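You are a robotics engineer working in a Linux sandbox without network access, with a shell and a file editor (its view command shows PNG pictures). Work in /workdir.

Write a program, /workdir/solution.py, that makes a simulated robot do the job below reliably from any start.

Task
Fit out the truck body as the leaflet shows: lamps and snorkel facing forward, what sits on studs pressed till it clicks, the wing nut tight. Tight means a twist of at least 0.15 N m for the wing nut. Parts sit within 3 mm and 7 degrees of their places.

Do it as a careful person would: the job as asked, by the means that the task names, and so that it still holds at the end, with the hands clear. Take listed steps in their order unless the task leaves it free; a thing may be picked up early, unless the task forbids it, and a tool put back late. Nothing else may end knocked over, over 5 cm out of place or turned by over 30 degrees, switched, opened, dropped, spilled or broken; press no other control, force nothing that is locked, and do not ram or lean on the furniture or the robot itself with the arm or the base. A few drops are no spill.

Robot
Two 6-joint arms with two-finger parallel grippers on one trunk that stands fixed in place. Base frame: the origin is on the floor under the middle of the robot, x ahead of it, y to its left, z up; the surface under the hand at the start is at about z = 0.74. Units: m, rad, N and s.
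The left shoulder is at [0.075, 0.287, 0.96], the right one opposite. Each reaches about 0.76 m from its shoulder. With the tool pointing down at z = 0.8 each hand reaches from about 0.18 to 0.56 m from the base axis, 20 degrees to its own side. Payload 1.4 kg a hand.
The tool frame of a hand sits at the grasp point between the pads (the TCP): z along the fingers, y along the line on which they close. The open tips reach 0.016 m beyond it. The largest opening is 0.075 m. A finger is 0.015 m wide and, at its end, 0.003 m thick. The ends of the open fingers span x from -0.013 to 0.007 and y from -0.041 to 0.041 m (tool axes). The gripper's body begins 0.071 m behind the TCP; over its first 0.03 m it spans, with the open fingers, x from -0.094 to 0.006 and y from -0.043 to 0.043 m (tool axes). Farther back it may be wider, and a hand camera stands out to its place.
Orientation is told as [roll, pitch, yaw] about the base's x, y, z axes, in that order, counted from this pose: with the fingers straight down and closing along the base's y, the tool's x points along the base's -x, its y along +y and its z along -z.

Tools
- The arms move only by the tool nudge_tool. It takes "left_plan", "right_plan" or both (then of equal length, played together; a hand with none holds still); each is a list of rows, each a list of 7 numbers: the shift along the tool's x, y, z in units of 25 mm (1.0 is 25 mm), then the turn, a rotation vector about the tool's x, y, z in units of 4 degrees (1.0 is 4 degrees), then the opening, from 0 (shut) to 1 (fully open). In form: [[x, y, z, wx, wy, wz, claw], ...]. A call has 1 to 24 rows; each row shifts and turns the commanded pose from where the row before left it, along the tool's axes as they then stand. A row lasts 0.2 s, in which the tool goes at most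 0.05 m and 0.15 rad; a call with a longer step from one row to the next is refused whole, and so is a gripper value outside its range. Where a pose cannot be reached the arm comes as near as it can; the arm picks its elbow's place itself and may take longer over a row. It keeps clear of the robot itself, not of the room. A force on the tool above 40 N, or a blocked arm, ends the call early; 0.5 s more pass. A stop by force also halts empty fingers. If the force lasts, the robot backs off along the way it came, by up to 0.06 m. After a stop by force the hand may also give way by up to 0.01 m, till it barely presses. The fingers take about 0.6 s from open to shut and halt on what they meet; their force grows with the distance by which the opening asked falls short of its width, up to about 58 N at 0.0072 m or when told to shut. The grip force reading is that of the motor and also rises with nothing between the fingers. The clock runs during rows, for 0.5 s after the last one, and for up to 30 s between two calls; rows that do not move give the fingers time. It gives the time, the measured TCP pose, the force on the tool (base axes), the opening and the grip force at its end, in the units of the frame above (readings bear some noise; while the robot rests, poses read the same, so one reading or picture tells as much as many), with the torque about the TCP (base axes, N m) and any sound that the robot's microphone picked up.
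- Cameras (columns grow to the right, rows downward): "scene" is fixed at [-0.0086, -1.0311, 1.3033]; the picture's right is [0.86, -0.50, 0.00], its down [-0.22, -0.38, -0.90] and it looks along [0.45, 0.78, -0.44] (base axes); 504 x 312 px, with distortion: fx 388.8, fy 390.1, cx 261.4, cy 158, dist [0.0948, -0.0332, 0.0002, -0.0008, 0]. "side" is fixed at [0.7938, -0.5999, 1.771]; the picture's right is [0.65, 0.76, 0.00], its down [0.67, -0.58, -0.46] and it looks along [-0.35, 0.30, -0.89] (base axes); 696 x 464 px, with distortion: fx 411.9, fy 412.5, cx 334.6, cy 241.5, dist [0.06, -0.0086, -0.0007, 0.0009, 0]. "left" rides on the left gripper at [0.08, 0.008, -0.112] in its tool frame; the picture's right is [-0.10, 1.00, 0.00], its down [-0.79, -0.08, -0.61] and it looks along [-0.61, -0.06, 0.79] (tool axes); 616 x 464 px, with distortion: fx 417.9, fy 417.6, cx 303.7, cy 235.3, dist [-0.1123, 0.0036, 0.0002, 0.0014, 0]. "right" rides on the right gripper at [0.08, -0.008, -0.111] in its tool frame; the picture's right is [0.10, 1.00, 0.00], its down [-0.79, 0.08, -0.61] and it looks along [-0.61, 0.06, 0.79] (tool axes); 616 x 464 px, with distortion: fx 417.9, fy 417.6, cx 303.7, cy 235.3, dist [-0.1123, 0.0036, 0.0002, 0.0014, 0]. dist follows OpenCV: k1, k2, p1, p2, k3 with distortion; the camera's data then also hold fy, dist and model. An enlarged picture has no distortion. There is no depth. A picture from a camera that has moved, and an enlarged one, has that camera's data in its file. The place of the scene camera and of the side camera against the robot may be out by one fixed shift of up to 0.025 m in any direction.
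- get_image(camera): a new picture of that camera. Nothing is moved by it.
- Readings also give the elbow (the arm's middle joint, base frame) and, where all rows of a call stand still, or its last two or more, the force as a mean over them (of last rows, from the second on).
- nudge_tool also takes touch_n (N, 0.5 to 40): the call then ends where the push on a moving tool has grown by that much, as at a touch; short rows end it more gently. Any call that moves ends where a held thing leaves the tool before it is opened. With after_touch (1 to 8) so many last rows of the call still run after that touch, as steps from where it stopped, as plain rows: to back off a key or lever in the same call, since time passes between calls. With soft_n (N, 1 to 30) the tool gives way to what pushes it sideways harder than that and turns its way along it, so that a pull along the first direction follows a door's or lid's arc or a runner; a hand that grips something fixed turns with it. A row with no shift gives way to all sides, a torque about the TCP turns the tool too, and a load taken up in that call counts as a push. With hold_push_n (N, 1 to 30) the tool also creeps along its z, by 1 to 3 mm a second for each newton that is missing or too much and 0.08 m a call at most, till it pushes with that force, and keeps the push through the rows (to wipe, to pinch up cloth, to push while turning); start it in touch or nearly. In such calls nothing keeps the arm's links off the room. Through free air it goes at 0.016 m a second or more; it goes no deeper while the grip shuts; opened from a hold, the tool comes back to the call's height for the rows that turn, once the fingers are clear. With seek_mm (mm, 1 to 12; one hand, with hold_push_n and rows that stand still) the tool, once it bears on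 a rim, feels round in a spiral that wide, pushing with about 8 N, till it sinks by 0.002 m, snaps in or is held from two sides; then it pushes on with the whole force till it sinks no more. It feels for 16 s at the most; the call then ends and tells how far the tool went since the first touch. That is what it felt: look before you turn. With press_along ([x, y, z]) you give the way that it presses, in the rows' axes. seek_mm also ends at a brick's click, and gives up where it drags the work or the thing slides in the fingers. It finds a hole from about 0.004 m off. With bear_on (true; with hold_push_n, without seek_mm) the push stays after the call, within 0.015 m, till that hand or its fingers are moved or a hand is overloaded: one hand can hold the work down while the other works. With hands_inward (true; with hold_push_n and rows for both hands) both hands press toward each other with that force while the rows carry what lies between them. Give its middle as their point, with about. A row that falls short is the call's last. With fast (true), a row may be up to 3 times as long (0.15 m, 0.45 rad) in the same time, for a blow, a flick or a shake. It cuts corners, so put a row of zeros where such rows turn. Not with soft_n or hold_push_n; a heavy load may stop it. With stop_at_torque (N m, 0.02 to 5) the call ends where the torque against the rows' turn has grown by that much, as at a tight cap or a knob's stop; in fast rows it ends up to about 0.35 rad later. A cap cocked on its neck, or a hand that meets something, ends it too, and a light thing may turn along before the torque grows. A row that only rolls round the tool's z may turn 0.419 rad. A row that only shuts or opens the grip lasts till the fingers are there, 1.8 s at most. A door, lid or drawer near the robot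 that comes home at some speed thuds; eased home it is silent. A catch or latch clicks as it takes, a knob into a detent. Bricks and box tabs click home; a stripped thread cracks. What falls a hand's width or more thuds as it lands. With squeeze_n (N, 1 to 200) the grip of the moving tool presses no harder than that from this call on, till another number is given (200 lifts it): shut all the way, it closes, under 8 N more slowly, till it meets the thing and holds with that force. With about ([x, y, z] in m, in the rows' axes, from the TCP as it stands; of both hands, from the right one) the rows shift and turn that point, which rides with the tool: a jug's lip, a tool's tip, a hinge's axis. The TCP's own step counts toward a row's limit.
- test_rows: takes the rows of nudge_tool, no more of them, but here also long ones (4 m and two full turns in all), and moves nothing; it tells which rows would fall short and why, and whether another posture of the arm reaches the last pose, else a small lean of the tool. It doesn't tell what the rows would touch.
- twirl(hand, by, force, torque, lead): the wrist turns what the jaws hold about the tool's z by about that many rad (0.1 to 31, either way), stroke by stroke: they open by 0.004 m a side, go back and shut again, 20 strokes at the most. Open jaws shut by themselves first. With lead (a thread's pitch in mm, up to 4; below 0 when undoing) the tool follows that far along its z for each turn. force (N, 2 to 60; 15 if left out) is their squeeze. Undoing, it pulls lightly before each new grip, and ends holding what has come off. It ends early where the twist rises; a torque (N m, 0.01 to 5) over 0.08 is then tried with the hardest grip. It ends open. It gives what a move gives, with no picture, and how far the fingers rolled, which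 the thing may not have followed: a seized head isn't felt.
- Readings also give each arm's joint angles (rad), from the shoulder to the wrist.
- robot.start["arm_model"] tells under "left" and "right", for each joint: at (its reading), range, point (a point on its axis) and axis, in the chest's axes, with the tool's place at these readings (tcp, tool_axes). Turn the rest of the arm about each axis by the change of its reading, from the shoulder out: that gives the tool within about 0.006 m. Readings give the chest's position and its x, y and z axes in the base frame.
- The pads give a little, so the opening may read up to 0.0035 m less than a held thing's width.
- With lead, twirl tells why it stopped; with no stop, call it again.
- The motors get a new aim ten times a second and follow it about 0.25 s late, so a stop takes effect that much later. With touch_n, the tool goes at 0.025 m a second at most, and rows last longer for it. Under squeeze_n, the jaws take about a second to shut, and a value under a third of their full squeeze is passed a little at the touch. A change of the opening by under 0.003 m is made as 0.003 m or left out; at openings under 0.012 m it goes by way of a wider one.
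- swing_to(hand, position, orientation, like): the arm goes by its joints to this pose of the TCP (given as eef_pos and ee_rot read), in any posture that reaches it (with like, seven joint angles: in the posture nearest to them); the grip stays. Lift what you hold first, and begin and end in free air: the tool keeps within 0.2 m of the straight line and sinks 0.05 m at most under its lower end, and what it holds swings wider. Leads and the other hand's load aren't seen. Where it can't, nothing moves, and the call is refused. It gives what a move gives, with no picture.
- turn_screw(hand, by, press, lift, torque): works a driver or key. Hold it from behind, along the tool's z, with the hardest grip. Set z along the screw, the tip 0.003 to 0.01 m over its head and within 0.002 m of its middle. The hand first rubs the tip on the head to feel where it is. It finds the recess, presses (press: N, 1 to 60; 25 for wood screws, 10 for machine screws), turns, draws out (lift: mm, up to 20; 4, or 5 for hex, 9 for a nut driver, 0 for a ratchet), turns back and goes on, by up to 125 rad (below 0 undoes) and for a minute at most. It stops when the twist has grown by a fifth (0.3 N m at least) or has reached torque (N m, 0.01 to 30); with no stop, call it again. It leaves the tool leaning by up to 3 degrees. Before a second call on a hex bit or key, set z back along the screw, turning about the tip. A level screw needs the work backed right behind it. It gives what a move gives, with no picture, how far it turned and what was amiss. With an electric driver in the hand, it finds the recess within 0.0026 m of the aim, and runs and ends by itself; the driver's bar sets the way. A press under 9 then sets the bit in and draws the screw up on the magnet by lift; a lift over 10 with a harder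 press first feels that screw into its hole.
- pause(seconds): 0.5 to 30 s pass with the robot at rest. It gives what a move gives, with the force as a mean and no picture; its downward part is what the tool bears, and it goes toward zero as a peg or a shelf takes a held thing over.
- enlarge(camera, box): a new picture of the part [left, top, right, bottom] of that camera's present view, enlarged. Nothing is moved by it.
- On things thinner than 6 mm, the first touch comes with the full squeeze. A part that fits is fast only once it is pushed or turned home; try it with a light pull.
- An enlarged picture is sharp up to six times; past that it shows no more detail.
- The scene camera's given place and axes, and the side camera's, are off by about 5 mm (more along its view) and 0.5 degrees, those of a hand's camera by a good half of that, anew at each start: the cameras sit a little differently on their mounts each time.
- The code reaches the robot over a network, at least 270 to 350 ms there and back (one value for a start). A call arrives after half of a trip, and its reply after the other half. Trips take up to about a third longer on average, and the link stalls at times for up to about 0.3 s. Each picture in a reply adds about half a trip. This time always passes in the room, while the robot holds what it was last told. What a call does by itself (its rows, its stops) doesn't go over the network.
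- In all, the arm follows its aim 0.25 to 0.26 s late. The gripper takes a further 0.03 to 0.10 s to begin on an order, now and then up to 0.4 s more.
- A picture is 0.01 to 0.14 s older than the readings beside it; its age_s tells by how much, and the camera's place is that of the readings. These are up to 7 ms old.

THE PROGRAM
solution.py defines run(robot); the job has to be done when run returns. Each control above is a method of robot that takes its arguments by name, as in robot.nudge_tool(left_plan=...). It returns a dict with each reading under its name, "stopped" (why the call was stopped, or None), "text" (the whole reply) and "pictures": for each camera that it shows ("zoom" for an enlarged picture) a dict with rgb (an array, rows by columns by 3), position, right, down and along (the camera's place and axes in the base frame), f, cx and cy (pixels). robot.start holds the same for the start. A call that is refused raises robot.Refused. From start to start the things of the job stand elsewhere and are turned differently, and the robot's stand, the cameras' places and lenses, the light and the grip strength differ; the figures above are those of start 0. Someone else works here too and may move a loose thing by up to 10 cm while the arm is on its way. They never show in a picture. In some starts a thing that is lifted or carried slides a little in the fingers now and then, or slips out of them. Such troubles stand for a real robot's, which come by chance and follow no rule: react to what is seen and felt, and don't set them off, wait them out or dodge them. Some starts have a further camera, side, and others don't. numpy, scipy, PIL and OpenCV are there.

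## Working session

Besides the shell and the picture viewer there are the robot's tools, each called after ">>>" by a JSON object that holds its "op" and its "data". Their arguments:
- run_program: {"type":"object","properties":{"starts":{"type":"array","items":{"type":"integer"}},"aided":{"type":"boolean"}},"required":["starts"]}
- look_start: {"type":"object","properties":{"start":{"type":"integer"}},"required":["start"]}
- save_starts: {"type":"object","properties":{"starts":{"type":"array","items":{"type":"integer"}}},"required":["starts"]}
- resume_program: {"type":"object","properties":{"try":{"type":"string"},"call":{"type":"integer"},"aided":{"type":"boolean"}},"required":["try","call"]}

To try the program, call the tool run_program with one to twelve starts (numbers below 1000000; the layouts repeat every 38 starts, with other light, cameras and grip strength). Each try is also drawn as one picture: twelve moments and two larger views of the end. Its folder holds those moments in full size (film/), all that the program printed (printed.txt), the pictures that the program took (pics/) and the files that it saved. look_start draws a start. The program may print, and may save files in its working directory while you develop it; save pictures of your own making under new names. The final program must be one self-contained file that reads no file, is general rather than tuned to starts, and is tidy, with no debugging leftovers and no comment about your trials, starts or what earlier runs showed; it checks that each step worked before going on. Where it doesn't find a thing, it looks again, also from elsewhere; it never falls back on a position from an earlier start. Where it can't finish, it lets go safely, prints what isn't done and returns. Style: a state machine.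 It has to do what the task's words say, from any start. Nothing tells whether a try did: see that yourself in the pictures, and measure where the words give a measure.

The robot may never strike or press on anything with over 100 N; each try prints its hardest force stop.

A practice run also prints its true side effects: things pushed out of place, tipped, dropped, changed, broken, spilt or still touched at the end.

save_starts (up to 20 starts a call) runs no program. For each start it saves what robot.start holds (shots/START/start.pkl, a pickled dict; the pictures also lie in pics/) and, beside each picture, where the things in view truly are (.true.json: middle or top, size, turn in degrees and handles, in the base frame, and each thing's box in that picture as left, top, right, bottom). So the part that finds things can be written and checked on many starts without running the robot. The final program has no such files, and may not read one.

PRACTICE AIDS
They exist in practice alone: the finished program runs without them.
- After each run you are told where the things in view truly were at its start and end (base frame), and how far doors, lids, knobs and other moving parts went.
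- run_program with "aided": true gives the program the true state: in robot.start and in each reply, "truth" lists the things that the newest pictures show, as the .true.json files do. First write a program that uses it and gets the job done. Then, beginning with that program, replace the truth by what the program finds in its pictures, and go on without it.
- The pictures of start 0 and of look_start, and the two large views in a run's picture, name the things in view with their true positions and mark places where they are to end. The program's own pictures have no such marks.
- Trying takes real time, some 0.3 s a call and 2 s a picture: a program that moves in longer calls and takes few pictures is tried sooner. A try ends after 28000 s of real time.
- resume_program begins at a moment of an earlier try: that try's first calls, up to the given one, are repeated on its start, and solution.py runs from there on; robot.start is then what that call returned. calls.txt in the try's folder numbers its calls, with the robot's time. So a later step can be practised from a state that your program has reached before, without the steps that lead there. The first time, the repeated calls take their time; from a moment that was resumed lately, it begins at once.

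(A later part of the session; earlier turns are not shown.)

```bash
cd /workdir; cat src/j_hands.py
```

```text
# ---------------------------------------------------------------- taking, leaving and fitting things

TOUCH = 3.0   # N, with which a thing is set down or slid about
PRESS = 24.0  # N, with which it is pressed home
TOW = 7.5     # N, with which the truck slides
HEAVIEST = 6  # N, more than any part weighs
TIGHT = 0.45  # N m, at which the wrist finds the nut tight, whatever its own friction takes
STROKES = 22  # more half turns than its thread is long
LONGEST_TOW = np.array([0.025, 0.025, 0, 0, 0, 0.12])  # how much further the hand may aim when the truck lags


def winding(start, tool):
    """How far a tool has been wound on clockwise from a pose."""
    return (heading_of(start) - heading_of(tool) + 1) % (2 * np.pi) - 1


class Handler:
    def __init__(self, surveyor):
        self.surveyor, self.driver, self.world, self.random = surveyor, surveyor.driver, surveyor.world, surveyor.random

    def go(self, arm, *tools):
        """Travels to the first of some tool poses that is within reach."""
        postures, margins = arm.posture(np.array(tools))
        good = np.flatnonzero((margins > 0.03) | (margins == margins.max()) & (margins > 0))
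        if not len(good):
            raise Trouble(f'the {arm.hand} arm cannot reach there')
        self.driver.travel(arm, postures[good[0]])

    def watch(self, arm, things, *zoom):
        return self.surveyor.look(self.world.cameras[arm.hand], things, *zoom)

    def sees(self, arm, thing, leeway, least=GLIMPSE):
        """Whether the hand's camera shows a thing where it should be, or within some leeway (mm, degrees). None if it is hidden."""
        things = [thing] + ([thing.parent] if isinstance(thing.parent, Thing) else [])
        seen = self.watch(arm, things, thing.middle, max(1.5 * thing.solid.radius, 0.03), thing, max(least, 0.58)).get(thing)
        if seen is False:
            self.world.doubt(thing, spread_about(thing.pose, arm.pose[:3, 3] if thing is arm.held else thing.middle, *leeway))
            seen = self.watch(arm, things, thing.middle, 1.5 * thing.solid.radius + 0.02, thing, least).get(thing)
        return seen

    def confirm(self, arm, thing, least=GLIMPSE, leeway=((3, 3, 0.5), (1, 1, 8))):
        if self.sees(arm, thing, leeway, least) is False:
            raise Astray(thing)

    def opening_for(self, thing, grasp):
        """As wide as the neighbours allow."""
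        widers = np.array([6, 9, 13, 18, 24]) * MM
        rooms = clearance(sweeps(thing.pose @ grasp.tool, grasp.width + widers), self.world.obstacles(), TABLE_Z - MM, 0.01)
        return np.clip(grasp.width + widers[(rooms + 0.05 * widers).argmax()], 0.013, OPEN)

    def take(self, arm, thing, grasp):
        """Shuts the fingers on a thing."""
        def goal(back):
            return thing.pose @ grasp.tool @ shift(-back * Z)
        log('TAKE', thing.name, arm.hand, grasp.pinch.point, grasp.pinch.axis, 'lean', lean(goal(0)) / DEG, 'q', arm.posture(goal(0))[0])  # dev
        opening = self.opening_for(thing, grasp)
        self.driver.grip(arm, min(opening, arm.opening))
        self.go(arm, goal(BACK_OFF), goal(0.03), goal(0.022))
        self.driver.grip(arm, opening)
        self.watch(arm, self.world.things)
        self.confirm(arm, thing, thing.likeness if thing.parent is None else GLIMPSE)
        if thing.name == 'snorkel':
            self.surveyor.check_facing(self.world.cameras[arm.hand], thing)
        for back, within, pace in ((0.017, 1.5 * MM, 0.008), (0, 0.8 * MM, 0.005)):
            self.driver.glide(arm, goal(back), pace=pace)
            self.confirm(arm, thing)
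            self.driver.settle(arm, goal(back), yardstick(arm.pose, [carry(arm.pose, 0.012 * Z)], tilt=0.02), within * (1 + (thing.name == 'truck')), 5)
        if grasp.pinch.skims:
            self.land(arm, carry(arm.pose, 0.016 * Z), (placed(arm.pose, hand_balls(arm.width)) @ (0, 0, 1, -1)).min() - thing.bottom)
        self.driver.grip(arm, 0)
        log('  shut', arm.width / MM, 'of', grasp.width / MM, self.driver.reply[arm.hand + '_finger_force'], step_of(inv(goal(0)) @ arm.pose) * UNITS)  # dev
        if not (arm.width > 1.5 * MM if grasp.rough else -min(4.5 * MM, 0.7 * grasp.width) < arm.width - grasp.width < 3 * MM):
            self.back_off(arm)
            self.world.doubt(thing, lying_spread(thing.solid, thing.pose, 5, 10))
            self.confirm(arm, thing, thing.likeness)
            raise Trouble(f'the fingers missed the {thing.name}')
        arm.hold = arm.width

    def lift(self, arm, thing, grasp, height):
        """Lifts what the fingers have shut on, and sees how it lies in them."""
        start, base = arm.pose, thing.parent
        self.world.hand_over(thing, arm)
        arm.held = thing
        if not grasp.rough:
            about = adjoint(inv(thing.local) @ shift(carry(thing.local, np.multiply(grasp.pinch.point, MM))))
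            self.world.doubt(thing, about @ spread_of((0.5, 3, 0.5), (3, 2, 3)) @ about.T)
            self.world.fuse(arm, thing, inv(grasp.tool), inv(about @ spread_of((100, 0.4, 100), (4, 90, 4)) @ about.T))
        self.driver.glide(arm, shift(height * Z) @ start, free=False)
        if arm.force[2] < -HEAVIEST:
            self.driver.glide(arm, start, free=False)
            self.release(arm, base)
            raise Trouble(f'the {thing.name} does not come off')
        if not grasp.rough:
            self.check_hold(arm)
        log('  in hand', step_of(thing.local @ grasp.tool) * UNITS, np.sqrt(np.diag(self.world.spread_between(arm, thing))) * UNITS)  # dev

    def check_hold(self, arm):
        if arm.emptied or self.sees(arm, arm.held, (3, 8)) is False:
            raise Trouble(f'the {arm.held.name} is not in the fingers as it should be')

    def release(self, arm, parent):
        thing, arm.held = arm.held, None
        self.world.hand_over(thing, parent)
        self.world.doubt(thing, spread_of(1.2, 1.5))
        self.back_off(arm)

    def back_off(self, arm):
        self.driver.grip(arm, max(arm.width + 8 * MM, 0.013))
        self.driver.glide(arm, arm.pose @ shift(-BACK_OFF * Z), free=False)

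    def tow(self, arm, truck, goal):
        """Slides the truck to a pose by the wall that the fingers have shut on."""
        hold, lead = inv(truck.pose) @ arm.pose, np.zeros(6)
        way = unit(goal[:3, 3] - truck.pose[:3, 3])
        for place in list(slide(truck.pose, goal, 0.015)) + [goal] * 2:
            q, before = arm.posture(displaced(place, lead) @ hold)[0], arm.pose
            aim = q + arm.leads(q, np.sign(q - arm.q)) + self.driver.offsets(arm, TOW * way, truck.pose[:3, 3])
            self.driver.bear(arm, np.linspace(arm.aim, aim, 6)[1:])
            turn = heading_of(arm.pose @ inv(before))
            truck.local = shift((arm.pose - before)[:3, 3] * (1, 1, 0) + before[:3, 3]) @ pose(rot_z(turn)) @ shift(-before[:3, 3]) @ truck.local
            self.world.doubt(truck, spread_about(truck.pose, arm.pose[:3, 3], (2, 2, 0.2), (0.2, 0.2, 1.5)))
            if arm.emptied:
                raise Trouble('the truck has slipped out of the fingers')
            self.watch(arm, [truck])
            miss = np.r_[(place - truck.pose)[:2, 3], 0, 0, 0, heading_of(place @ inv(truck.pose))]
            lead = (lead + 0.5 * miss).clip(-LONGEST_TOW, LONGEST_TOW)
            log('  tow', miss * UNITS, lead * UNITS, arm.force, truly(truck))  # dev
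            if apart(truck.pose, place, 0.035, 12 * DEG):
                raise Trouble('the truck does not follow the hand')
            if not apart(truck.pose, goal, 0.004, 1.5 * DEG):
                break
        self.ease(arm)
        self.back_off(arm)
        self.world.lay(truck, self.world.cameras[arm.hand])
        self.confirm(arm, truck)

    def bearings(self, arm, point):
        """How a point on the hand moves for a turn of the shoulder that lowers it, of the trunk, and of the wrist as it slides on."""
        points, axes, _ = chain(arm.hand, arm.q)
        ways = np.cross(axes, point - points)
        wrist = np.sign(ways[3, 2])
        return ways[1], ways[0], wrist * (ways[3] - ways[1] * ways[3, 2] / ways[1, 2]), wrist

    def land(self, arm, point, drop, force=TOUCH):
        """Lowers a point on the hand by the shoulder till it bears on something."""
        shoulder = np.eye(6)[1]
        start = arm.q + arm.leads(arm.q, shoulder)
        touch = start - shoulder * max(drop, 0) / self.bearings(arm, point)[0][2]
        push = self.driver.offsets(arm, -force * Z, point)
        self.driver.bear(arm, [start, touch] + [touch + share * push for share in (0.25, 0.5, 0.75, 1, 1)])

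    def ease(self, arm):
        """Takes all force off what the hand touches."""
        rest = arm.q + arm.leads(arm.q, 0)
        self.driver.play(arm, np.linspace(arm.aim, rest, 3 + int(np.abs(rest - arm.aim).max() / 0.05))[1:])

    def put_down(self, arm, place, rough, insist=False):
        """Leaves the held thing at a pose on the table. False, and still holding it, if it does not get down there."""
        thing = arm.held

        def goal(height):
            return shift(height * Z) @ place @ inv(thing.local)
        log('PUT', thing.name, place[:3, 3], 'lean', lean(goal(0)) / DEG)  # dev
        self.go(arm, goal(0.04), goal(0.02))
        self.watch(arm, [one for one in self.world.things if one is not thing])
        if not rough:
            self.sees(arm, thing, (4, 12))
        if arm.emptied:
            raise Trouble(f'the {thing.name} has slipped out of the fingers')
        with contextlib.suppress(Trouble):
            self.driver.glide(arm, goal(0.005 + 0.004 * rough), pace=0.007)
            self.driver.settle(arm, goal(0.005 + 0.004 * rough), yardstick(arm.pose, [thing.middle], 0.3 * np.eye(3), 0.05), 1.2 * MM, 3)
        floor = carry(place, thing.solid.corners)[:, 2].min()
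        self.land(arm, carry(arm.pose, 0.01 * Z), thing.bottom - floor, 2)
        log('  landed', (carry(thing.pose, thing.solid.corners)[:, 2].min() - TABLE_Z) / MM, step_of(inv(place) @ thing.pose) * UNITS)  # dev
        self.ease(arm)
        if not (rough or insist) and thing.bottom > floor + 6 * MM:
            return False
        self.release(arm, None)
        self.world.lay(thing, self.world.cameras[arm.hand], floor)
        self.confirm(arm, thing, thing.likeness, ((6, 6, 0.3), (1, 1, 20)))
        return True

    def retreat(self, arm):
        """Gets a hand out into free air. What has slipped from it is lost."""
        if arm.held is not None and arm.emptied:
            self.world.lose(arm.held)
            arm.held = None
        if self.driver.room(arm, arm.q[None], self.driver.bulk(arm), self.world.obstacles(arm), False)[0] < 0.01:
            self.ease(arm)
            if arm.held is None and arm.opening == 0:
                self.driver.grip(arm, max(arm.width + 8 * MM, 0.013))
            ways = [shift(0.025 * Z) @ arm.pose, arm.pose @ shift(-0.03 * Z)]
            self.driver.glide(arm, ways[arm.held is None], free=False)

    # -------- on the truck

    def study(self, arm):
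        """Looks closely at the held thing and at what is on the truck."""
        thing, truck = arm.held, self.world.named('truck')[0]
        things = [one for one in self.world.things if one is thing or one.rides_on(truck)]
        middle = carry(thing.pose, thing.solid.middle * (1, 1, 0.3))
        if self.watch(arm, things, middle, max(1.4 * thing.solid.radius, 0.05)).get(thing) is False:
            self.check_hold(arm)

    def approach(self, arm, base, seat):
        """Brings the held thing over its seat, and makes sure of it and of the truck."""
        thing, truck = arm.held, self.world.named('truck')[0]
        self.world.doubt(truck, lying_spread(truck.solid, truck.pose, 0.4, 0.1, 0))
        for _ in range(2):
            tool = base.pose @ shift(thing.kind.entry * MM * Z) @ seat @ inv(thing.local)
            self.go(arm, *[shift(height * Z) @ tool for height in (0.04, 0.03, 0.02, 0.012)])
            self.world.doubt(thing, spread_of(0.3, 0.5))
            seen = self.watch(arm, self.world.things)
            if any(seen[one] for one in seen if one.rides_on(truck)) or not self.surveyor.has_shifted(truck, seen.get(truck) is False):
                break
        self.check_hold(arm)

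    def hover(self, arm, base, seat, short, above=3.5 * MM):
        """Brings the held thing to where the shoulder alone will lower it onto its studs, or some way short of them."""
        thing = arm.held
        for attempt in range(4):
            down, _, onward, _ = self.bearings(arm, thing.foot)
            way = down / down[2]
            goal = shift(above * way - short * unit(onward)) @ base.pose @ shift(thing.kind.entry * MM * Z) @ seat @ inv(thing.local)
            rows = yardstick(arm.pose, thing.kind.feet(thing.pose), np.eye(3) - np.outer(way, Z) + 0.2 * np.outer(Z, Z), 0.025)
            miss = norm(rows @ step_of(inv(arm.pose) @ goal))
            log('  hover', miss / MM, step_of(inv(base.pose @ seat) @ thing.pose) * UNITS, np.sqrt(np.diag(self.world.spread_between(base, thing))) * UNITS)  # dev
            if attempt and miss < (0.6 + 0.3 * attempt) * MM:
                return
            if gap(arm.pose, goal)[0] > 6 * MM and attempt < 2:
                self.driver.glide(arm, goal, pace=0.007)
            else:
                self.driver.settle(arm, goal, rows, 0.6 * MM, 5)
            self.study(arm)

    def feel(self, arm, centre, reach):
        """Sweeps the held thing from side to side on top of its studs, creeping on. True once it has dropped onto them or is held by them."""
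        point = first = arm.held.foot
        drag, urge, swing, caught = 0.35 * TOUCH, 0.014, reach + 1.5 * MM, 0
        for side in SIDES * 6:
            _, sideways, onward, wrist = self.bearings(arm, point)
            across, q = side * unit(sideways), arm.q.copy()
            q[0] += side * ((centre - point) @ across + swing) / norm(sideways)
            q[3] += wrist * urge
            lead = self.driver.offsets(arm, drag * across, point).clip((-1, -1, -1, -1, -0.015, -0.01), (1, 1, 1, 1, 0.015, 0.01))
            aim = q + arm.leads(q, np.array([side, 1, 0, 0, 0, 0])) + lead + self.driver.offsets(arm, -TOUCH * Z, point)
            self.driver.bear(arm, [arm.aim + share * (aim - arm.aim) for share in (0.6, 0.75, 0.9, 1)])
            before, point = point, arm.held.foot
            log('   feel', (point - centre) @ unit(sideways) / MM, (point - centre) @ unit(onward) / MM, 'drag', drag, 'urge', urge / MM, 'sunk', (first - point)[2] / MM)  # dev
            caught = (caught + 1) * (drag > 0.65 * TOUCH and (point - before) @ across < 5 * MM)
            if first[2] - point[2] > 2.8 * MM or caught == 3:
                return True
            if (point - centre) @ unit(onward) > reach or abs((point - centre) @ across) > swing + 4 * MM:
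                break
            drag = np.clip(drag + 0.1 * (swing - (point - centre) @ across) / MM, 0, 0.8 * TOUCH)
            urge = np.clip(urge + 0.8 * (0.8 * MM - (point - before) @ unit(onward)) / norm(onward), -0.02, 0.06)
        return False

    def press(self, arm, point):
        """Pushes straight down on a point, harder and harder till there is a click, and eases off again."""
        rest, each = arm.q + arm.leads(arm.q, np.eye(6)[1]), self.driver.offsets(arm, -Z, point)
        forces = np.linspace(0, 1.35 * PRESS, 60)
        leads = norm(forward(arm.hand, rest + forces[:, None] * each)[:, :3, 3] - arm.read[:3, 3], axis=1)
        most, clicks = np.interp(LONGEST_LEAD, leads, forces), self.driver.clicks
        for forces in ((0.25, 0.5, 0.7, 0.85, 1, 1), (1.1, 1.2, 1.35, 1.35)):
            going = self.driver.play(arm, [rest + min(share * PRESS, most) * each for share in forces])
            log('  press', min(forces[-1] * PRESS, most), 'F', arm.force, 'clicks', self.driver.clicks - clicks)  # dev
            if self.driver.clicks > clicks or not going or most <= PRESS:
                break
        self.driver.play(arm, np.linspace(arm.aim, rest, 5)[1:])
        self.ease(arm)
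        return self.driver.clicks > clicks

    def sink(self, arm, base, seat):
        """Lowers a thing that has found its holder or post. False if it stays too high to be let go."""
        thing = arm.held
        for enough in (2, 3, 4, 5):
            height = (inv(base.pose @ seat) @ thing.pose)[2, 3]
            log('  sink', height / MM)  # dev
            if height < enough * MM:
                return True
            if height > 6 * MM:
                self.driver.glide(arm, shift(-(height - 3 * MM) * Z) @ arm.pose, pace=0.006, free=False)
            self.land(arm, thing.foot, min(height, 4 * MM))
        return height < 9 * MM

    def enter(self, arm, base, seat, attempt):
        """Sets the held thing on its studs, or in its holder, once. False if it stayed on top or went beside them."""
        thing, entry = arm.held, arm.held.kind.entry * MM

        def height():
            return (thing.foot - thing.kind.feet(base.pose @ seat).mean(0))[2]
        self.hover(arm, base, seat, (0, 1, 2, 0, 3, -1)[attempt % 6] * MM)
        self.land(arm, thing.foot, height() - entry)
        log('  landed', step_of(inv(base.pose @ seat) @ thing.pose) * UNITS, 'F', arm.force)  # dev
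        centre = thing.kind.feet(base.pose @ seat).mean(0)
        sunk = height() < entry - 3.2 * MM or self.feel(arm, centre, (2.5 + 0.3 * attempt) * MM) or height() < entry - 2.4 * MM
        return sunk and norm((thing.foot - centre)[:2]) < 5 * MM

    def seated(self, arm, base, seat):
        """Whether the camera shows the held thing some way down on its studs."""
        self.world.doubt(arm.held, spread_of(1, 2))
        self.study(arm)
        beside, above, tilt = arm.held.misfit(base.pose @ seat)
        log('  seated?', beside / MM, above / MM, tilt / DEG)  # dev
        return beside < 4 * MM and above < (arm.held.kind.entry - 2.2) * MM and tilt < 8 * DEG

    def withdraw(self, arm, base, seat):
        rise = (arm.held.kind.entry + 7) * MM - (inv(base.pose @ seat) @ arm.held.pose)[2, 3]
        self.ease(arm)
        self.driver.glide(arm, shift(max(rise, 5 * MM) * Z) @ arm.pose, free=False)
        self.driver.anchor(arm)
        self.world.doubt(arm.held, spread_of(0.3, 0.7))
        self.study(arm)

    def poke(self, arm, thing, tool):
        """Presses a thing that sits on its studs home with the shut fingertips."""
        def goal(height):
            return shift(height * Z) @ thing.pose @ tool
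        log('POKE', thing.name, arm.hand, 'lean', lean(goal(0)) / DEG)  # dev
        self.driver.grip(arm, 0)
        self.go(arm, goal(0.03), goal(0.02))
        self.watch(arm, self.world.things)
        self.driver.glide(arm, goal(0.005), pace=0.006)
        self.sees(arm, thing, (1, 2))
        tip = carry(arm.pose, 0.016 * Z)
        self.driver.settle(arm, goal(0.004), yardstick(arm.pose, [tip], np.diag((1, 1, 0.2))), 1.0 * MM, 5)
        self.land(arm, carry(arm.pose, 0.016 * Z), (arm.pose - goal(0))[2, 3] + 1.5 * MM)
        self.press(arm, carry(arm.pose, 0.016 * Z))
        self.world.doubt(thing, spread_of(1, 1))
        self.driver.glide(arm, shift(0.025 * Z) @ arm.pose, free=False)

    def stroke(self, arm, tool, post, angle, push):
        """Turns the nut by an angle, in two halves. False if it resists."""
        for done in (0, angle / 2):
            if arm.moment[2] > 0.8 * TIGHT or not self.driver.wind(arm, wound(tool, post, done), post, angle / 2, push, stop_at_torque=0.85 * TIGHT):
                return False
        return arm.moment[2] < 0.8 * TIGHT

    def tighten(self, arm, tool, post, angle):
        """Twists the nut on bit by bit to just past the end of a stroke. True once the wrist feels it stand firm."""
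        for _ in range(40):
            self.driver.wind(arm, arm.pose, post, (4 if abs(arm.moment[2]) > 0.4 * TIGHT else 6) * DEG)
            log('   tighten', 'M', arm.moment, 'F', arm.force, 'w', arm.width / MM, winding(tool, arm.pose) / DEG)  # dev
            if arm.moment[2] > TIGHT or arm.width < 3 * MM or winding(tool, arm.pose) > angle + 10 * DEG:
                break
        return arm.moment[2] > TIGHT and arm.width > 3 * MM

    def spot(self, arm, nut, height):
        """Sees how the nut is turned after a stroke: mostly it is in line with the fingers."""
        truck, seat = nut.parent, seats_of(JOB[-1])[0]
        for turn in heading_of(inv(truck.pose) @ arm.pose) + np.radians((105, 135, 165, 195, 225, 255)):
            self.world.put(nut, truck, pose(rot_z(turn), np.r_[seat[:2, 3], height]), spread_of((0.4, 0.4, 0.8), (1, 1, 12)))
            if self.sees(arm, nut, (1, 15)) is not False:
                return
        raise Astray(nut)

    def screw(self, arm, nut, start, angle):
        """Strokes the nut on by its hub, each time from the same pose on the truck. The shutting fingers line its wings up."""
        truck, seat = nut.parent, seats_of(JOB[-1])[0]

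        def tool():
            return shift(max(nut.misfit(truck.pose @ seat)[1] - 3 * MM, 0) * Z) @ truck.pose @ start
        self.driver.grip(arm, (WINGS.width + 7) * MM)
        self.go(arm, *[shift(height * Z) @ tool() for height in (0.045, 0.03, 0.022)])
        self.watch(arm, self.world.things)
        self.driver.glide(arm, shift(0.018 * Z) @ tool(), pace=0.008)
        self.confirm(arm, nut)
        self.driver.glide(arm, tool(), pace=0.005)
        for count in range(STROKES):
            self.sees(arm, nut, (2, 15))
            self.driver.settle(arm, tool(), yardstick(arm.pose, [carry(arm.pose, 0.012 * Z)], np.diag((1, 1, 0.9)), 0.008), 1.3 * MM, 3)
            post = carry(truck.pose, seat[:3, 3])
            self.driver.grip(arm, 0)
            width = arm.width  # dev
            free = self.stroke(arm, tool(), post, angle, TOUCH / (1 + count))
            log('  stroke', count, free, 'M', arm.moment, 'F', arm.force, 'w', width / MM, arm.width / MM, 'turned', (heading_of(start) - heading_of(inv(truck.pose) @ arm.pose)) / DEG % 360)  # dev
            tight = not free and self.tighten(arm, tool(), post, angle)
            self.ease(arm)
            self.driver.grip(arm, (WINGS.width + 7) * MM)
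            self.spot(arm, nut, max(nut.local[2, 3] - 0.5 * MM, seat[2, 3]))
            log('    nut', np.array(nut.misfit(truck.pose @ seat)) / (MM, MM, DEG), (heading_of(nut.local) - heading_of(inv(truck.pose) @ arm.pose)) / DEG % 180 - 90)  # dev
            self.driver.anchor(arm)
            if tight and nut.misfit(truck.pose @ seat)[1] < 3 * MM:
                keep(_LOG['job'], 'tight')  # dev
                return self.driver.glide(arm, shift(0.03 * Z) @ arm.pose, free=False)
            back = winding(tool(), arm.pose)
            self.driver.wind(arm, wound(tool(), post, back), post, -back)
        raise Trouble('the nut did not get tight')
```

```bash
cd /workdir; ls runs/061_start108 | head -5; rm -f tmp/a.png; python dev/sh.py runs/061_start108 115,116,117,118,119,120 3 616; cat src/k_job.py
```

```text
c001_identify.z
c002_identify.z
c003_identify.z
c004_identify.z
c005_identify.z


# ---------------------------------------------------------------- the job, as a state machine: each state returns the next

PATIENCE = 9  # troubles after which a step is left till the others are done; after as many more it is given up


class Job:
    def __init__(self, robot, world):
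        self.world, self.driver = world, Driver(robot, world)
        self.surveyor, self.planner = Surveyor(self.driver), Planner(world)
        self.hands = Handler(self.surveyor)
        self.steps, self.fitted, self.failures = list(JOB), {}, collections.Counter()
        self.step = self.move = self.aim = self.berth = None
        self.heard = np.inf  # the clicks that there had been when the present part came to its base
        self.chores, self.trail = [], []  # things to be put aside, and where the truck has been

    def run(self, state):
        while state is not None:
            try:
                state = state()
            except Trouble as trouble:
                log('TROUBLE', state.__name__, trouble)  # dev
                state = self.note(trouble)

    def note(self, trouble):
        """Keeps in mind what went wrong, so that the next try differs."""
        if isinstance(trouble, Astray) or trouble.thing and self.failures[self.step] % 3 >= 2:
            self.world.lose(trouble.thing)
        if self.aim is not None:
            self.planner.shunned.append((self.move.arm, self.aim @ self.move.grasp.tool))
        self.failures[self.step] += 0.5 if isinstance(trouble, Astray) else 1
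        self.aim = None
        return self.recover if self.failures[self.step] < 3 * PATIENCE else self.finish

    @property
    def truck(self):
        if not self.world.named('truck'):
            raise Trouble('the truck was not found')
        return self.world.named('truck')[0]

    @property
    def clicked(self):
        return self.driver.clicks > self.heard

    def due(self, step, patience):
        below = {'nut': 'tyre'}.get(step.name, step.base)
        ready = below == 'truck' or any(done.name == below for done in self.fitted)
        return ready and step not in self.fitted and self.failures[step] < patience

    def survey(self):
        self.surveyor.survey()
        for thing in self.world.things:
            thing.home = thing.pose
        return self.choose

    def choose(self):
        keep(self)  # dev
        left = [step for patience in (PATIENCE, 2 * PATIENCE) for step in self.steps if self.due(step, patience)]
        if not left:
            return self.tidy
        self.step = 'berth'
        if self.berth is None and self.failures[self.step] < PATIENCE:
            ahead = [step for step in self.steps[self.steps.index(left[0]):] if step not in self.fitted]
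            self.berth, self.chores = self.planner.berth(self.truck, ahead, 1 + self.failures[left[0]] / 2)
            log('BERTH', self.truck.pose[:2, 3], self.berth[:2, 3], [thing.name for thing in self.chores])  # dev
        if self.berth is not None and (self.chores or apart(self.truck.pose, self.berth, 0.02, 6 * DEG)):
            return self.clear
        self.step, self.planner.reserved = left[0], []
        things = [thing for thing in self.world.named(self.step.name) if thing not in self.fitted.values()]
        if not things or not self.world.named(self.step.base):
            raise Trouble(f'no {self.step.name} was found')
        if self.step.name == 'nut' and on_post(things[0], self.truck):
            return self.screw
        self.move = self.planner.bring(things, seats_of(self.step), self.world.named(self.step.base)[0])
        return self.fetch

    def clear(self):
        """Takes the next thing out of the truck's way, or else goes on to tow it."""
        self.planner.reserved = self.planner.lane(self.truck, self.berth)
        if not self.chores:
            return self.tow
        thing = self.chores.pop(0)
        self.planner.stubborn[thing] += 1
        self.move = self.planner.aside(thing, self.berth)
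        return self.fetch

    def tow(self):
        self.move = move = self.planner.tow(self.truck, self.berth)
        self.aim, self.berth = move.thing.pose, None
        self.trail += [move.thing.pose] * (self.step != 'tidy')
        self.driver.park(self.driver.other(move.arm))
        self.hands.take(move.arm, move.thing, move.grasp)
        self.hands.tow(move.arm, move.thing, move.place)
        return self.choose

    def fetch(self):
        move = self.move
        rise = 0.02 + (move.thing.parent is not None) * move.thing.kind.entry * MM
        self.world.relabel(move.thing, move.twin)
        self.aim = move.thing.pose
        self.hands.take(move.arm, move.thing, move.grasp)
        move.origin = move.thing.pose if move.thing.parent is None else None
        self.hands.lift(move.arm, move.thing, move.grasp, rise)
        return self.put_down if move.base is None else self.fit

    def put_down(self):
        self.aim = self.move.place
        if not self.hands.put_down(self.move.arm, self.move.place, self.move.grasp.rough):
            self.planner.refused.append((self.move.thing.solid, self.move.place))
            raise Trouble(f'something is in the way of the {self.move.thing.name}')
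        self.planner.stubborn[self.move.thing] = 0
        return self.choose

    def fit(self):
        """Sets the held part on its studs and presses it, or lowers it into its holder, and lets go."""
        arm, thing, base, seat = self.move.arm, self.move.thing, self.move.base, self.move.place
        log('FIT', thing.name, arm.hand, 'lean', lean(base.pose @ seat @ inv(thing.local)) / DEG, 'q', arm.posture(base.pose @ seat @ inv(thing.local))[0])  # dev
        self.aim = base.pose @ seat
        self.hands.approach(arm, base, seat)
        self.heard = self.driver.clicks
        for attempt in range(7):
            done = self.hands.enter(arm, base, seat, attempt)
            if done and not self.clicked and thing.name not in ('rack', 'nut'):
                done = self.hands.sink(arm, base, seat) if thing.kind.crown is None else self.hands.press(arm, thing.foot) or self.hands.seated(arm, base, seat)
            if done or self.clicked:
                log('ENTERED', thing.name, attempt)  # dev
                return self.leave
            self.hands.withdraw(arm, base, seat)
        raise Trouble(f'the {thing.name} did not go into its place')

    def leave(self):
        if self.move.arm.held is not None:
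            self.hands.ease(self.move.arm)
            self.hands.release(self.move.arm, self.move.base)
        return self.check

    def check(self):
        """Sees that a part sits in its place, and presses it with the fingertips if it has not clicked yet."""
        arm, thing, base, seat = self.move.arm, self.move.thing, self.move.base, self.move.place
        self.aim = None
        for _ in range(4):
            seen = self.hands.sees(arm, thing, (2, 4))
            if seen is False and self.surveyor.has_shifted(self.truck, False):
                seen = self.hands.sees(arm, thing, (2, 4))
            beside, above, tilt = thing.misfit(base.pose @ seat)
            log('LEFT', thing.name, seen, self.clicked, step_of(inv(seat) @ thing.local) * UNITS, truly(thing))  # dev
            if not self.clicked and seen is False:
                raise Astray(thing)
            if thing.name == 'nut' and on_post(thing, base):
                return self.screw
            if not self.clicked and (beside > 4 * MM or tilt > 12 * DEG or (thing.kind.crown is None and above > 4 * MM)):
                raise Trouble(f'the {thing.name} does not sit in its place')
            if self.clicked or thing.kind.crown is None:
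                self.world.fuse(base, thing, seat, inv(spread_of(0.6, (0.5, 0.5, 0.5 if thing.kind.folds < 3 else 90))))
                self.fitted[self.step], self.heard, self.berth = thing, np.inf, None if thing.name == 'tyre' else self.berth
                return self.choose
            arm, tool = self.planner.poke(thing)
            self.hands.poke(arm, thing, tool)
            self.planner.shunned.append((arm, thing.pose @ tool))
        raise Trouble(f'the {thing.name} did not click')

    def screw(self):
        """Turns the nut that sits on its post till it is tight."""
        nut, truck = self.world.named('nut')[0], self.truck
        cost, arm, tool, angle = self.planner.strokes(truck.pose @ seats_of(self.step)[0], self.world.obstacles(nut))
        log('SCREW', cost, arm.hand, 'lean', lean(tool) / DEG, 'stroke', angle / DEG)  # dev
        keep(self, 'nut')  # dev
        if not np.isfinite(cost):
            raise Trouble('no hand can turn the nut')
        self.planner.shunned.append((arm, tool))
        self.hands.screw(arm, nut, inv(truck.pose) @ tool, angle)
        self.fitted[self.step] = nut
        return self.choose

    def recover(self):
        if self.clicked and self.move.arm.held is not None:
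            return self.leave
        for arm in self.world.arms.values():
            self.hands.retreat(arm)
            if arm.held is not None:
                self.hands.put_down(arm, self.planner.way_out(self.move), self.move.grasp.rough, True)
        if self.clicked:
            return self.check
        self.heard, self.berth = np.inf, None
        return self.search

    def search(self):
        if self.surveyor.missing():
            self.surveyor.search()
        return self.choose

    def tidy(self):
        """Brings the truck, and then the pallet, back to where they stood."""
        self.step, truck = 'tidy', self.truck
        if apart(truck.pose, truck.home, 0.038, 20 * DEG) and self.failures[self.step] < PATIENCE:
            berths = sorted((shift(way * 0.015 * X) @ truck.home for way in (-1, 0, 1)), key=lambda berth: abs(berth[0, 3] - 0.52))
            self.trail = [berth for berth in self.trail if apart(berth, truck.pose, 0.03, 10 * DEG) and apart(berth, truck.home, 0.03, 10 * DEG)]
            self.berth = min(berths + self.trail, key=lambda berth: len(self.planner.in_lane(truck, berth)))
            self.chores = self.planner.in_lane(truck, self.berth)
            return self.clear
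        self.planner.reserved = []
        for pallet in self.world.named('pallet'):
            if all(apart(pallet.pose, home, 0.04, 26 * DEG) for home in pallet.home @ pallet.kind.twins):
                self.move = self.planner.homeward(pallet)
                return self.fetch
        return self.finish

    def finish(self):
        """Lets go, takes the hands clear and tells what is not done."""
        for arm in self.world.arms.values():
            with contextlib.suppress(Trouble):
                if arm.held is not None:
                    self.hands.release(arm, None)
                self.driver.park(arm)
        undone = [step.name for step in self.steps if step not in self.fitted]
        print('Not fitted: ' + ', '.join(undone) if undone else 'Everything is fitted.')


def run(robot):
    job = Job(robot, World(robot.start))
    job.run(job.survey)
```

View /workdir/tmp/a.png

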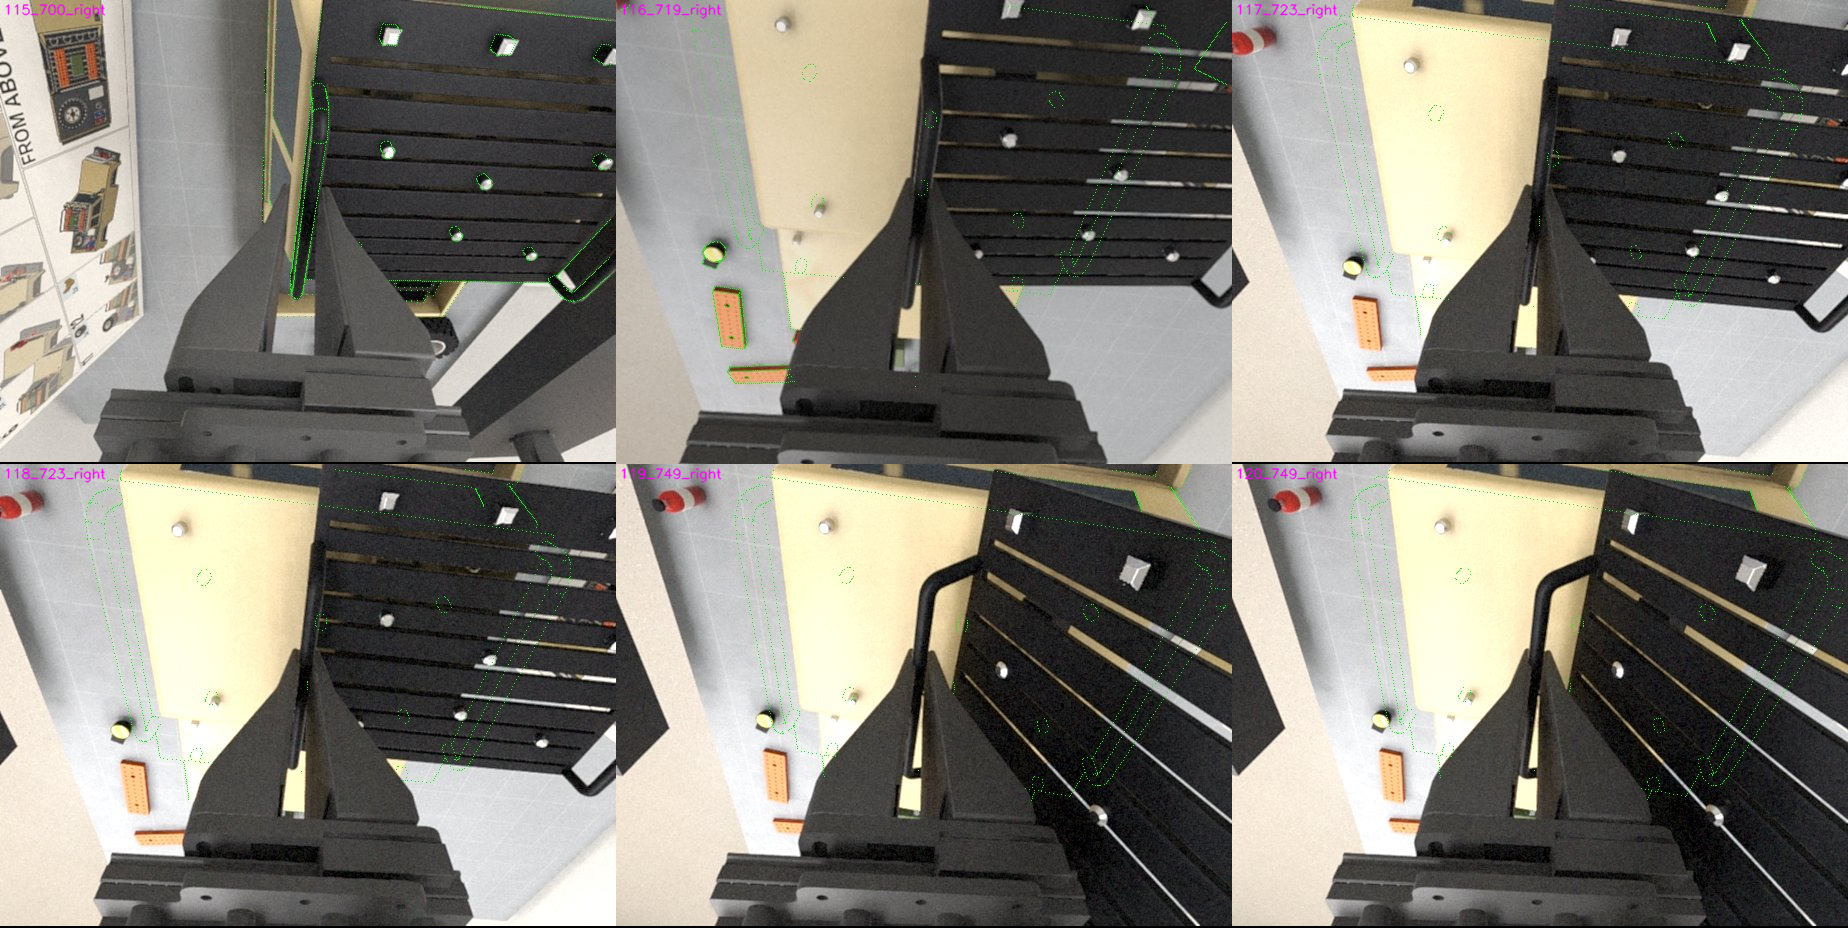

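```bash
cd /workdir; cat src/g_motion.py; grep -nE '^ *(69[0-9]|70[0-9]|71[0-9])\.' runs/061_start108/log.txt | tail -8 | cut -c1-200; grep -n -E "^ *[0-9]+\b" runs/061_start108/calls.txt | awk '{print}' | grep -E ' (69[0-9]|70[0-9])\.' | cut -c1-300
```

```text
# ---------------------------------------------------------------- moving the soft arms

LEVERS = np.array([0.45, 0.45, 0.4, 0.24, 0.17, 0.08])  # about how far each joint is from the fingertips
SCATTER = spread_of(0.55, 0.1)  # of what the tool makes of a command
SUBSETS = np.array(list(itertools.product((0, 1), repeat=6)))[1:]


class Trouble(Exception):
    """A step did not go as planned, perhaps because some thing does not lie as it seems to."""

    def __init__(self, text, thing=None):
        super().__init__(text)
        self.thing = thing


class Astray(Trouble):
    def __init__(self, thing):
        super().__init__(f'the {thing.name} is not where it was', thing)


def yardstick(tool, points, weights=np.eye(3), tilt=0.012):
    """Rows that turn a small step of the tool into the weighted lengths by which it misses at some points."""
    rotation = tool[:3, :3]
    rows = [weights @ np.c_[rotation, -skew(point - tool[:3, 3]) @ rotation] / np.sqrt(len(points)) for point in points]
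    return np.vstack(rows + [np.c_[np.zeros((3, 3)), tilt * rotation]])


def eased(rows):
    """Shares of a way that starts and ends gently, for a way that would take so many rows at an even pace."""
    count = 2 + int(1.3 * rows)
    return (1 - np.cos(np.pi * np.arange(1, count + 1) / count))[:, None] / 2


def wound(tool, point, angle):
    """A pose turned clockwise about the upright line through a point."""
    return poses(turns(2, -angle), point) @ shift(-point) @ tool


class Driver:
    """Carries out motions, keeping the world up to date."""

    def __init__(self, robot, world):
        self.robot, self.world, self.reply, self.clicks = robot, world, robot.start, 0
        self.random = np.random.default_rng(0)

    def call(self, control, **arguments):
        try:
            self.reply = getattr(self.robot, control)(**arguments)
        except self.robot.Refused as refusal:
            raise Trouble(f'{control} was refused: {refusal}')
        self.world.note(self.reply)
        self.clicks += sum(line.count('snap') + line.count('click') for line in self.reply['text'].splitlines() if line.startswith('heard'))
        trace(self, control, arguments)  # dev
        return self.reply

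    def picture(self, camera, around=None, radius=0.0):
        """A view from a camera, enlarged about a point if one is given; None if that point is not in its picture."""
        if around is None:
            view = camera.view(self.robot.get_image(camera=camera.name)['pictures'][camera.name])
        else:
            point = carry(inv(camera.pose), around)
            centre = camera.pixels(point)
            if point[2] < 0.03 or (centre < 0).any() or (centre > camera.size).any():
                return None
            half = camera.size / 2 * np.clip(2 * radius * camera.lens['f'] / point[2] / camera.size[1], 1 / 6, 1)
            centre = centre.clip(half, camera.size - half)
            box = [float(value) for value in (*(centre - half), *(centre + half))]
            view = camera.view(self.robot.enlarge(camera=camera.name, box=box)['pictures']['zoom'])
        self.world.expose(view)
        return view

    def anchor(self, arm):
        """Gives the arm a known aim again, since the scatter of its rows adds up. Only in free air."""
        arm.aim, arm.adrift = arm.q + arm.leads(arm.q, 0), False
        tool = forward(arm.hand, arm.aim)
        self.call('swing_to', hand=arm.hand, position=tool[:3, 3].tolist(), like=list(self.reply[arm.hand + '_joint angles']),
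                  orientation=Rotation.from_matrix(tool[:3, :3] @ DOWN).as_euler('xyz').tolist())

    def play(self, arm, aims, **options):
        """Sends the joints' aims as rows, one for every 0.2 s. False if the arm was stopped on the way."""
        rows = []
        for aim in aims:
            whole = step_of(inv(forward(arm.hand, arm.aim)) @ forward(arm.hand, aim))
            between = forward(arm.hand, np.linspace(arm.aim, aim, 2 + int(max(norm(whole[:3]) / 0.04, norm(whole[3:]) / 0.12))))
            rows += [np.r_[step_of(inv(a) @ b) / np.repeat((0.025, 4 * DEG), 3), arm.opening / OPEN] for a, b in zip(between, between[1:])]
            arm.aim = aim
        for first in range(0, len(rows), 24):
            if self.call('nudge_tool', **{arm.hand + '_plan': np.array(rows[first:first + 24]).tolist()}, **options)['stopped']:
                arm.aim, arm.adrift = arm.q, True
                return False
        return True

    def bear(self, arm, aims):
        if not self.play(arm, aims):
            raise Trouble(f'the {arm.hand} arm was stopped')

    def grip(self, arm, opening):
        if min(opening, OPEN) != arm.opening:
            arm.opening = min(opening, OPEN)
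            self.play(arm, [arm.aim] * (2 + int(abs(opening - arm.width) / 0.025)))

    def move(self, arm, postures, free=True):
        """Goes through closely spaced postures, and ends with an aim at which the joints are at ease."""
        (aims, ways), end = arm.aims(postures), postures[-1]
        self.bear(arm, aims + [aims[-1], aims[-1], end + arm.leads(end, 0)])
        if free and gap(arm.read, forward(arm.hand, end))[0] > 0.012:
            log('  adrift', (end - arm.q) / MM)  # dev
            arm.adrift = True
        elif free:
            arm.learn(end, ways)

    def wind(self, arm, tool, point, angle, push=0.0, **options):
        """Winds the tool on from a pose about a point, pushing down there. False if it is stopped."""
        postures = arm.posture(wound(tool, point, angle * eased(abs(angle) / 0.15)[:, 0]))[0]
        points, axes, _ = chain(arm.hand, postures)
        aims = np.array(arm.aims(postures)[0]) - push * np.cross(axes, point - points)[..., 2] / STIFFNESS
        return self.play(arm, [*aims, aims[-1]], **options)

    def follow(self, arm, postures, pace=0.025):
        """Goes through postures, halting at each."""
        path = [arm.q]
        for q in postures:
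            step = q - path[-1]
            path += list(path[-1] + eased(np.abs(step * np.maximum(LEVERS, 0.2)).max() / pace) * step * (np.abs(step) > 0.002))
        self.move(arm, path[1:])

    def glide(self, arm, *tools, pace=0.012, free=True):
        """Takes the tool along straight lines through some poses."""
        path, at = [arm.q], arm.pose
        for tool in tools:
            step = np.r_[tool[:3, 3] - at[:3, 3], vector_of(tool[:3, :3] @ at[:3, :3].T)]
            postures, margins = arm.posture(displaced(at, eased(max(norm(step[:3]), 0.2 * norm(step[3:])) / pace) * step))
            if margins[-1] < -0.03 and free:
                raise Trouble(f'the {arm.hand} arm cannot reach that far')
            postures = postures[:max(1, (margins > (-0.03 if free else min(slack(arm.q), 0) - 0.01)).sum())]
            postures = postures.clip(LOWEST, highest(postures))
            path += list(np.where(np.abs(postures - path[-1]).max(0) > 0.002, postures, path[-1]))
            at = tool
        self.move(arm, path[1:], free)

    def trim(self, arm, goal, rows):
        """One small step toward a tool pose, by only those joints that are worth their scatter."""
        wanted, steering = rows @ step_of(inv(arm.pose) @ goal), jacobian(arm.hand, arm.q)
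        slopes = rows @ steering
        used, scatter = slopes * SUBSETS[:, None], np.linalg.solve(steering, np.sqrt(SCATTER))
        normal = np.swapaxes(used, 1, 2) @ used + np.diag((0.07 * norm(slopes, axis=0)) ** 2 + 1e-9)
        steps = np.linalg.solve(normal, (wanted @ used)[..., None])[..., 0]
        strays = 0.7 * ((used @ scatter) ** 2).sum((1, 2)) + 0.3 * ((used * norm(scatter, axis=1)) ** 2).sum((1, 2))
        step, before = steps[(((steps @ slopes.T - wanted) ** 2).sum(1) + 0.3 * strays).argmin()], arm.q
        self.move(arm, [arm.q + step])
        arm.adrift |= np.abs(arm.q - before - step).max() > 0.014
        log('    trim', norm(wanted) / MM, (step / MM).round(), ((arm.q - before) / MM).round())  # dev

    def settle(self, arm, goal, rows, within, tries=8):
        """Trims till the tool is near enough to a pose by a yardstick, and tells how near it is."""
        within *= np.clip(0.85 / (arm.q[2] - BEND), 1, 1.8)  # a stretched arm is unsteady
        for attempt in range(tries + 1):
            miss = norm(rows @ step_of(inv(arm.pose) @ goal))
            if miss < within * (1 + attempt / tries) or attempt == tries:
                log('  settled', attempt, miss / MM)  # dev
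                if miss > within + 5 * MM:
                    arm.adrift = True
                    raise Trouble(f'the {arm.hand} arm does not get where it should')
                return miss
            if arm.adrift:
                self.anchor(arm)
            self.trim(arm, goal, rows)

    def offsets(self, arm, force, point, torque=np.zeros(3)):
        """How far the joints' aims must lead for the tool to put a force and a torque on something at a point."""
        tool = arm.pose
        wrench = np.r_[force @ tool[:3, :3], (torque + np.cross(point - tool[:3, 3], force)) @ tool[:3, :3]]
        return jacobian(arm.hand, arm.q).T @ wrench / STIFFNESS

    # -------- ways through free air

    def bulk(self, arm):
        """Balls in the tool's axes for the hand and for what it carries."""
        carried = [placed(inv(arm.pose) @ thing.pose, thing.solid.balls) for thing in self.world.things if thing.rides_on(arm)]
        return np.vstack([hand_balls(max(arm.width, arm.opening))] + carried)

    def other(self, arm):
        return next(one for one in self.world.arms.values() if one is not arm)

    def elbow_room(self, arm, postures, balls):
        """The clearance from the other arm in each of a stack of postures."""
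        mine = np.concatenate([placed(arm.tool(postures), balls[::5]), link_balls(arm.hand, postures)], 1)
        theirs = self.other(arm).balls()[::-2]
        apart = cdist(mine[..., :3].reshape(-1, 3), theirs[:, :3]) - theirs[:, 3]
        return (apart.min(1).reshape(mine.shape[:2]) - mine[..., 3]).min(1) - 0.03

    def room(self, arm, postures, balls, obstacles, others=True):
        """The clearance of the tool's balls and of the arm's links in each of a stack of postures."""
        least = np.min([clearance(placed(arm.tool(postures), balls), obstacles), clearance(link_balls(arm.hand, postures), obstacles[:-1]),
                        shyness(forward(arm.hand, postures)) + 0.012], 0)
        return np.minimum(least, self.elbow_room(arm, postures, balls)) if others else least

    def waypoints(self, arm, ends):
        """Postures over and behind two postures, between them, and high over the table."""
        tools, random = forward(arm.hand, ends), self.random
        escapes = np.vstack([shift(up * Z) @ tools @ shift(-back * Z) for up in (0, 0.025, 0.06, 0.11, 0.17) for back in (0, 0.03, 0.07) if up or back])
        tools = np.repeat(tools, 40, 0)
        inward = (SHOULDERS[arm.hand] - tools[:, :3, 3]) * (1, 1, 0)
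        tools[:, :3, 3] += random.uniform(0.02, 0.28, (80, 1)) * Z + random.uniform(-0.15, 0.5, (80, 1)) * inward + random.normal(0, 0.02, (80, 3))
        mixed = ends[0] + random.uniform(0, 1, (60, 1)) * (ends[1] - ends[0]) + random.normal((0, -0.35, -0.1, 0, 0, 0), 0.3, (60, 6))
        high = [(end[0], *bends, *(end[4:] + share * ((np.pi / 2, 0) - end[4:])))
                for end in ends for share in (0, 0.7) for bends in ((-0.2, 1.9, 1.1), (0.2, 1.4, 1.1), (-0.4, 1.9, 0.6))]
        postures = np.vstack([backward(arm.hand, np.vstack([escapes, tools]))[0], mixed, high]).clip(LOWEST + 0.04)
        return postures.clip(None, highest(postures) - 0.04)

    def perils(self, arm, postures, obstacles):
        """How bad a fall of the held thing would be in each of some postures: from high up, onto something, out of reach or off the table."""
        points = forward(arm.hand, postures.reshape(-1, 6))[:, :3, 3]
        below = clearance(np.c_[points[:, :2], np.tile((TABLE_Z + 0.06, 0), (len(points), 1))][:, None], obstacles, 0)
        nearest = from_shoulders(points).min(1)
        beyond = np.array([(nearest - 0.48) / 0.03, (0.23 - nearest) / 0.015, (0.26 - points[:, 0]) / 0.02, (0.06 - self.world.inland(points)) / 0.015])
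        return ((points[:, 2] - TABLE_Z) / 0.1 + 2 * (below < 0.025) + beyond.clip(0, 6).sum(0)).reshape(postures.shape[:-1])

    def route(self, arm, goal, margin):
        """Postures that lead to a goal posture through free air, or None."""
        def cramped(postures):
            needed = np.minimum(tight, 0.7 * tight) - 0.001 + 6 * margin * cdist(postures * LEVERS, ends * LEVERS)
            return self.room(arm, postures, balls, obstacles) < needed.min(1).clip(None, margin)
        balls, obstacles, ends = self.bulk(arm), self.world.obstacles(arm), np.array([arm.q, goal])
        tight, nodes = self.room(arm, ends, balls, obstacles), self.waypoints(arm, ends)
        nodes = np.vstack([ends, nodes[~cramped(nodes)]])
        spans = cdist(nodes * LEVERS, nodes * LEVERS)
        lengths, checked = spans + 0.06, set()
        if arm.held is not None:
            perils = self.perils(arm, 0.75 * nodes + 0.25 * nodes[:, None], obstacles)
            lengths = spans * (1 + perils + perils.T) / 5 + 0.06
        for _ in range(100):
            before = dijkstra(lengths, indices=0, return_predecessors=True)[1]
            if before[1] < 0:
                return None
            way = [1]
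            while way[0]:
                way.insert(0, before[way[0]])
            fresh = [pair for pair in zip(way, way[1:]) if pair not in checked]
            if not fresh:
                return nodes[way[1:]]
            a, b = fresh[0]
            checked.add((a, b))
            postures = np.linspace(nodes[a], nodes[b], 8 + int(spans[a, b] / 0.012))
            for away in cdist(postures[cramped(postures)][::10] * LEVERS, nodes * LEVERS):  # legs that pass close by may be blocked too
                lengths += 0.1 * np.exp(-((away + away[:, None]) ** 2 - spans ** 2) / 0.25 ** 2) * np.outer(away > 0.04, away > 0.04)
                lengths[a, b] = lengths[b, a] = np.inf
        return None

    def parking(self, arm):
        return np.array([np.sign(SHOULDERS[arm.hand][1]) * 0.9, -0.2, 1.6, 1.2, np.pi / 2, 0])

    def park(self, arm):
        if norm(arm.q - self.parking(arm)) > 0.2:
            self.travel(arm, self.parking(arm))

    def travel(self, arm, goal):
        """Takes an arm to a posture, with the other one out of its way, the slower the narrower the way is."""
        other = self.other(arm)
        way = self.route(arm, goal, 0.022) if self.elbow_room(arm, goal[None], self.bulk(arm))[0] > 0.035 else None
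        if way is None and norm(other.q - self.parking(other)) > 0.2:
            with contextlib.suppress(Trouble):
                self.thread(other, self.parking(other))
        self.thread(arm, goal, way)
        if arm.adrift:
            self.thread(arm, goal)

    def thread(self, arm, goal, way=None):
        for margin, pace in ((0.022, 0.03 if arm.held is None else 0.022), (0.011, 0.015), (0.005, 0.01)):
            way = self.route(arm, goal, margin) if way is None else way
            if way is not None:
                self.anchor(arm)
                return self.follow(arm, way, pace)
        raise Trouble(f'no free way for the {arm.hand} arm')
594: 719.3    grid right 0.90 555.17 4.21
595: 719.3    see right leaflet  0.13 17.96 0.25 [0.38 -0.77 0.74 0.11 -0.01 0.05]
596: 719.3    see right truck  0.67 113.34 3.04 [-0.73 0.11 0.16 -0.06 0.06 -0.08]
597: 719.3    see right rack  0.20 1105.05 7.25 [-0.30 0.53 0.49 -0.41 -0.25 0.29]
598: 719.3    see right board  0.84 344.81 3.31 [0.87 -0.91 0.57 -0.11 -0.37 0.14]
599: 719.3    see right board  0.75 255.44 4.00 [3.20 4.98 -3.16 0.19 0.32 0.31]
600: 719.3    see right lamp  0.73 145.00 1.37 [-3.49 -0.65 -4.38 -0.47 -0.86 -0.28]
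601: 719.3    -> v116_719_right.jpg
301:301 691.3 s nudge_tool
302:302 693.1 s nudge_tool
303:303 693.4 s enlarge
304:304 696.3 s nudge_tool
305:305 697.6 s nudge_tool
306:306 699.0 s nudge_tool
307:307 700.7 s nudge_tool
308:308 701.1 s enlarge
309:309 703.4 s nudge_tool
310:310 704.7 s swing_to
```

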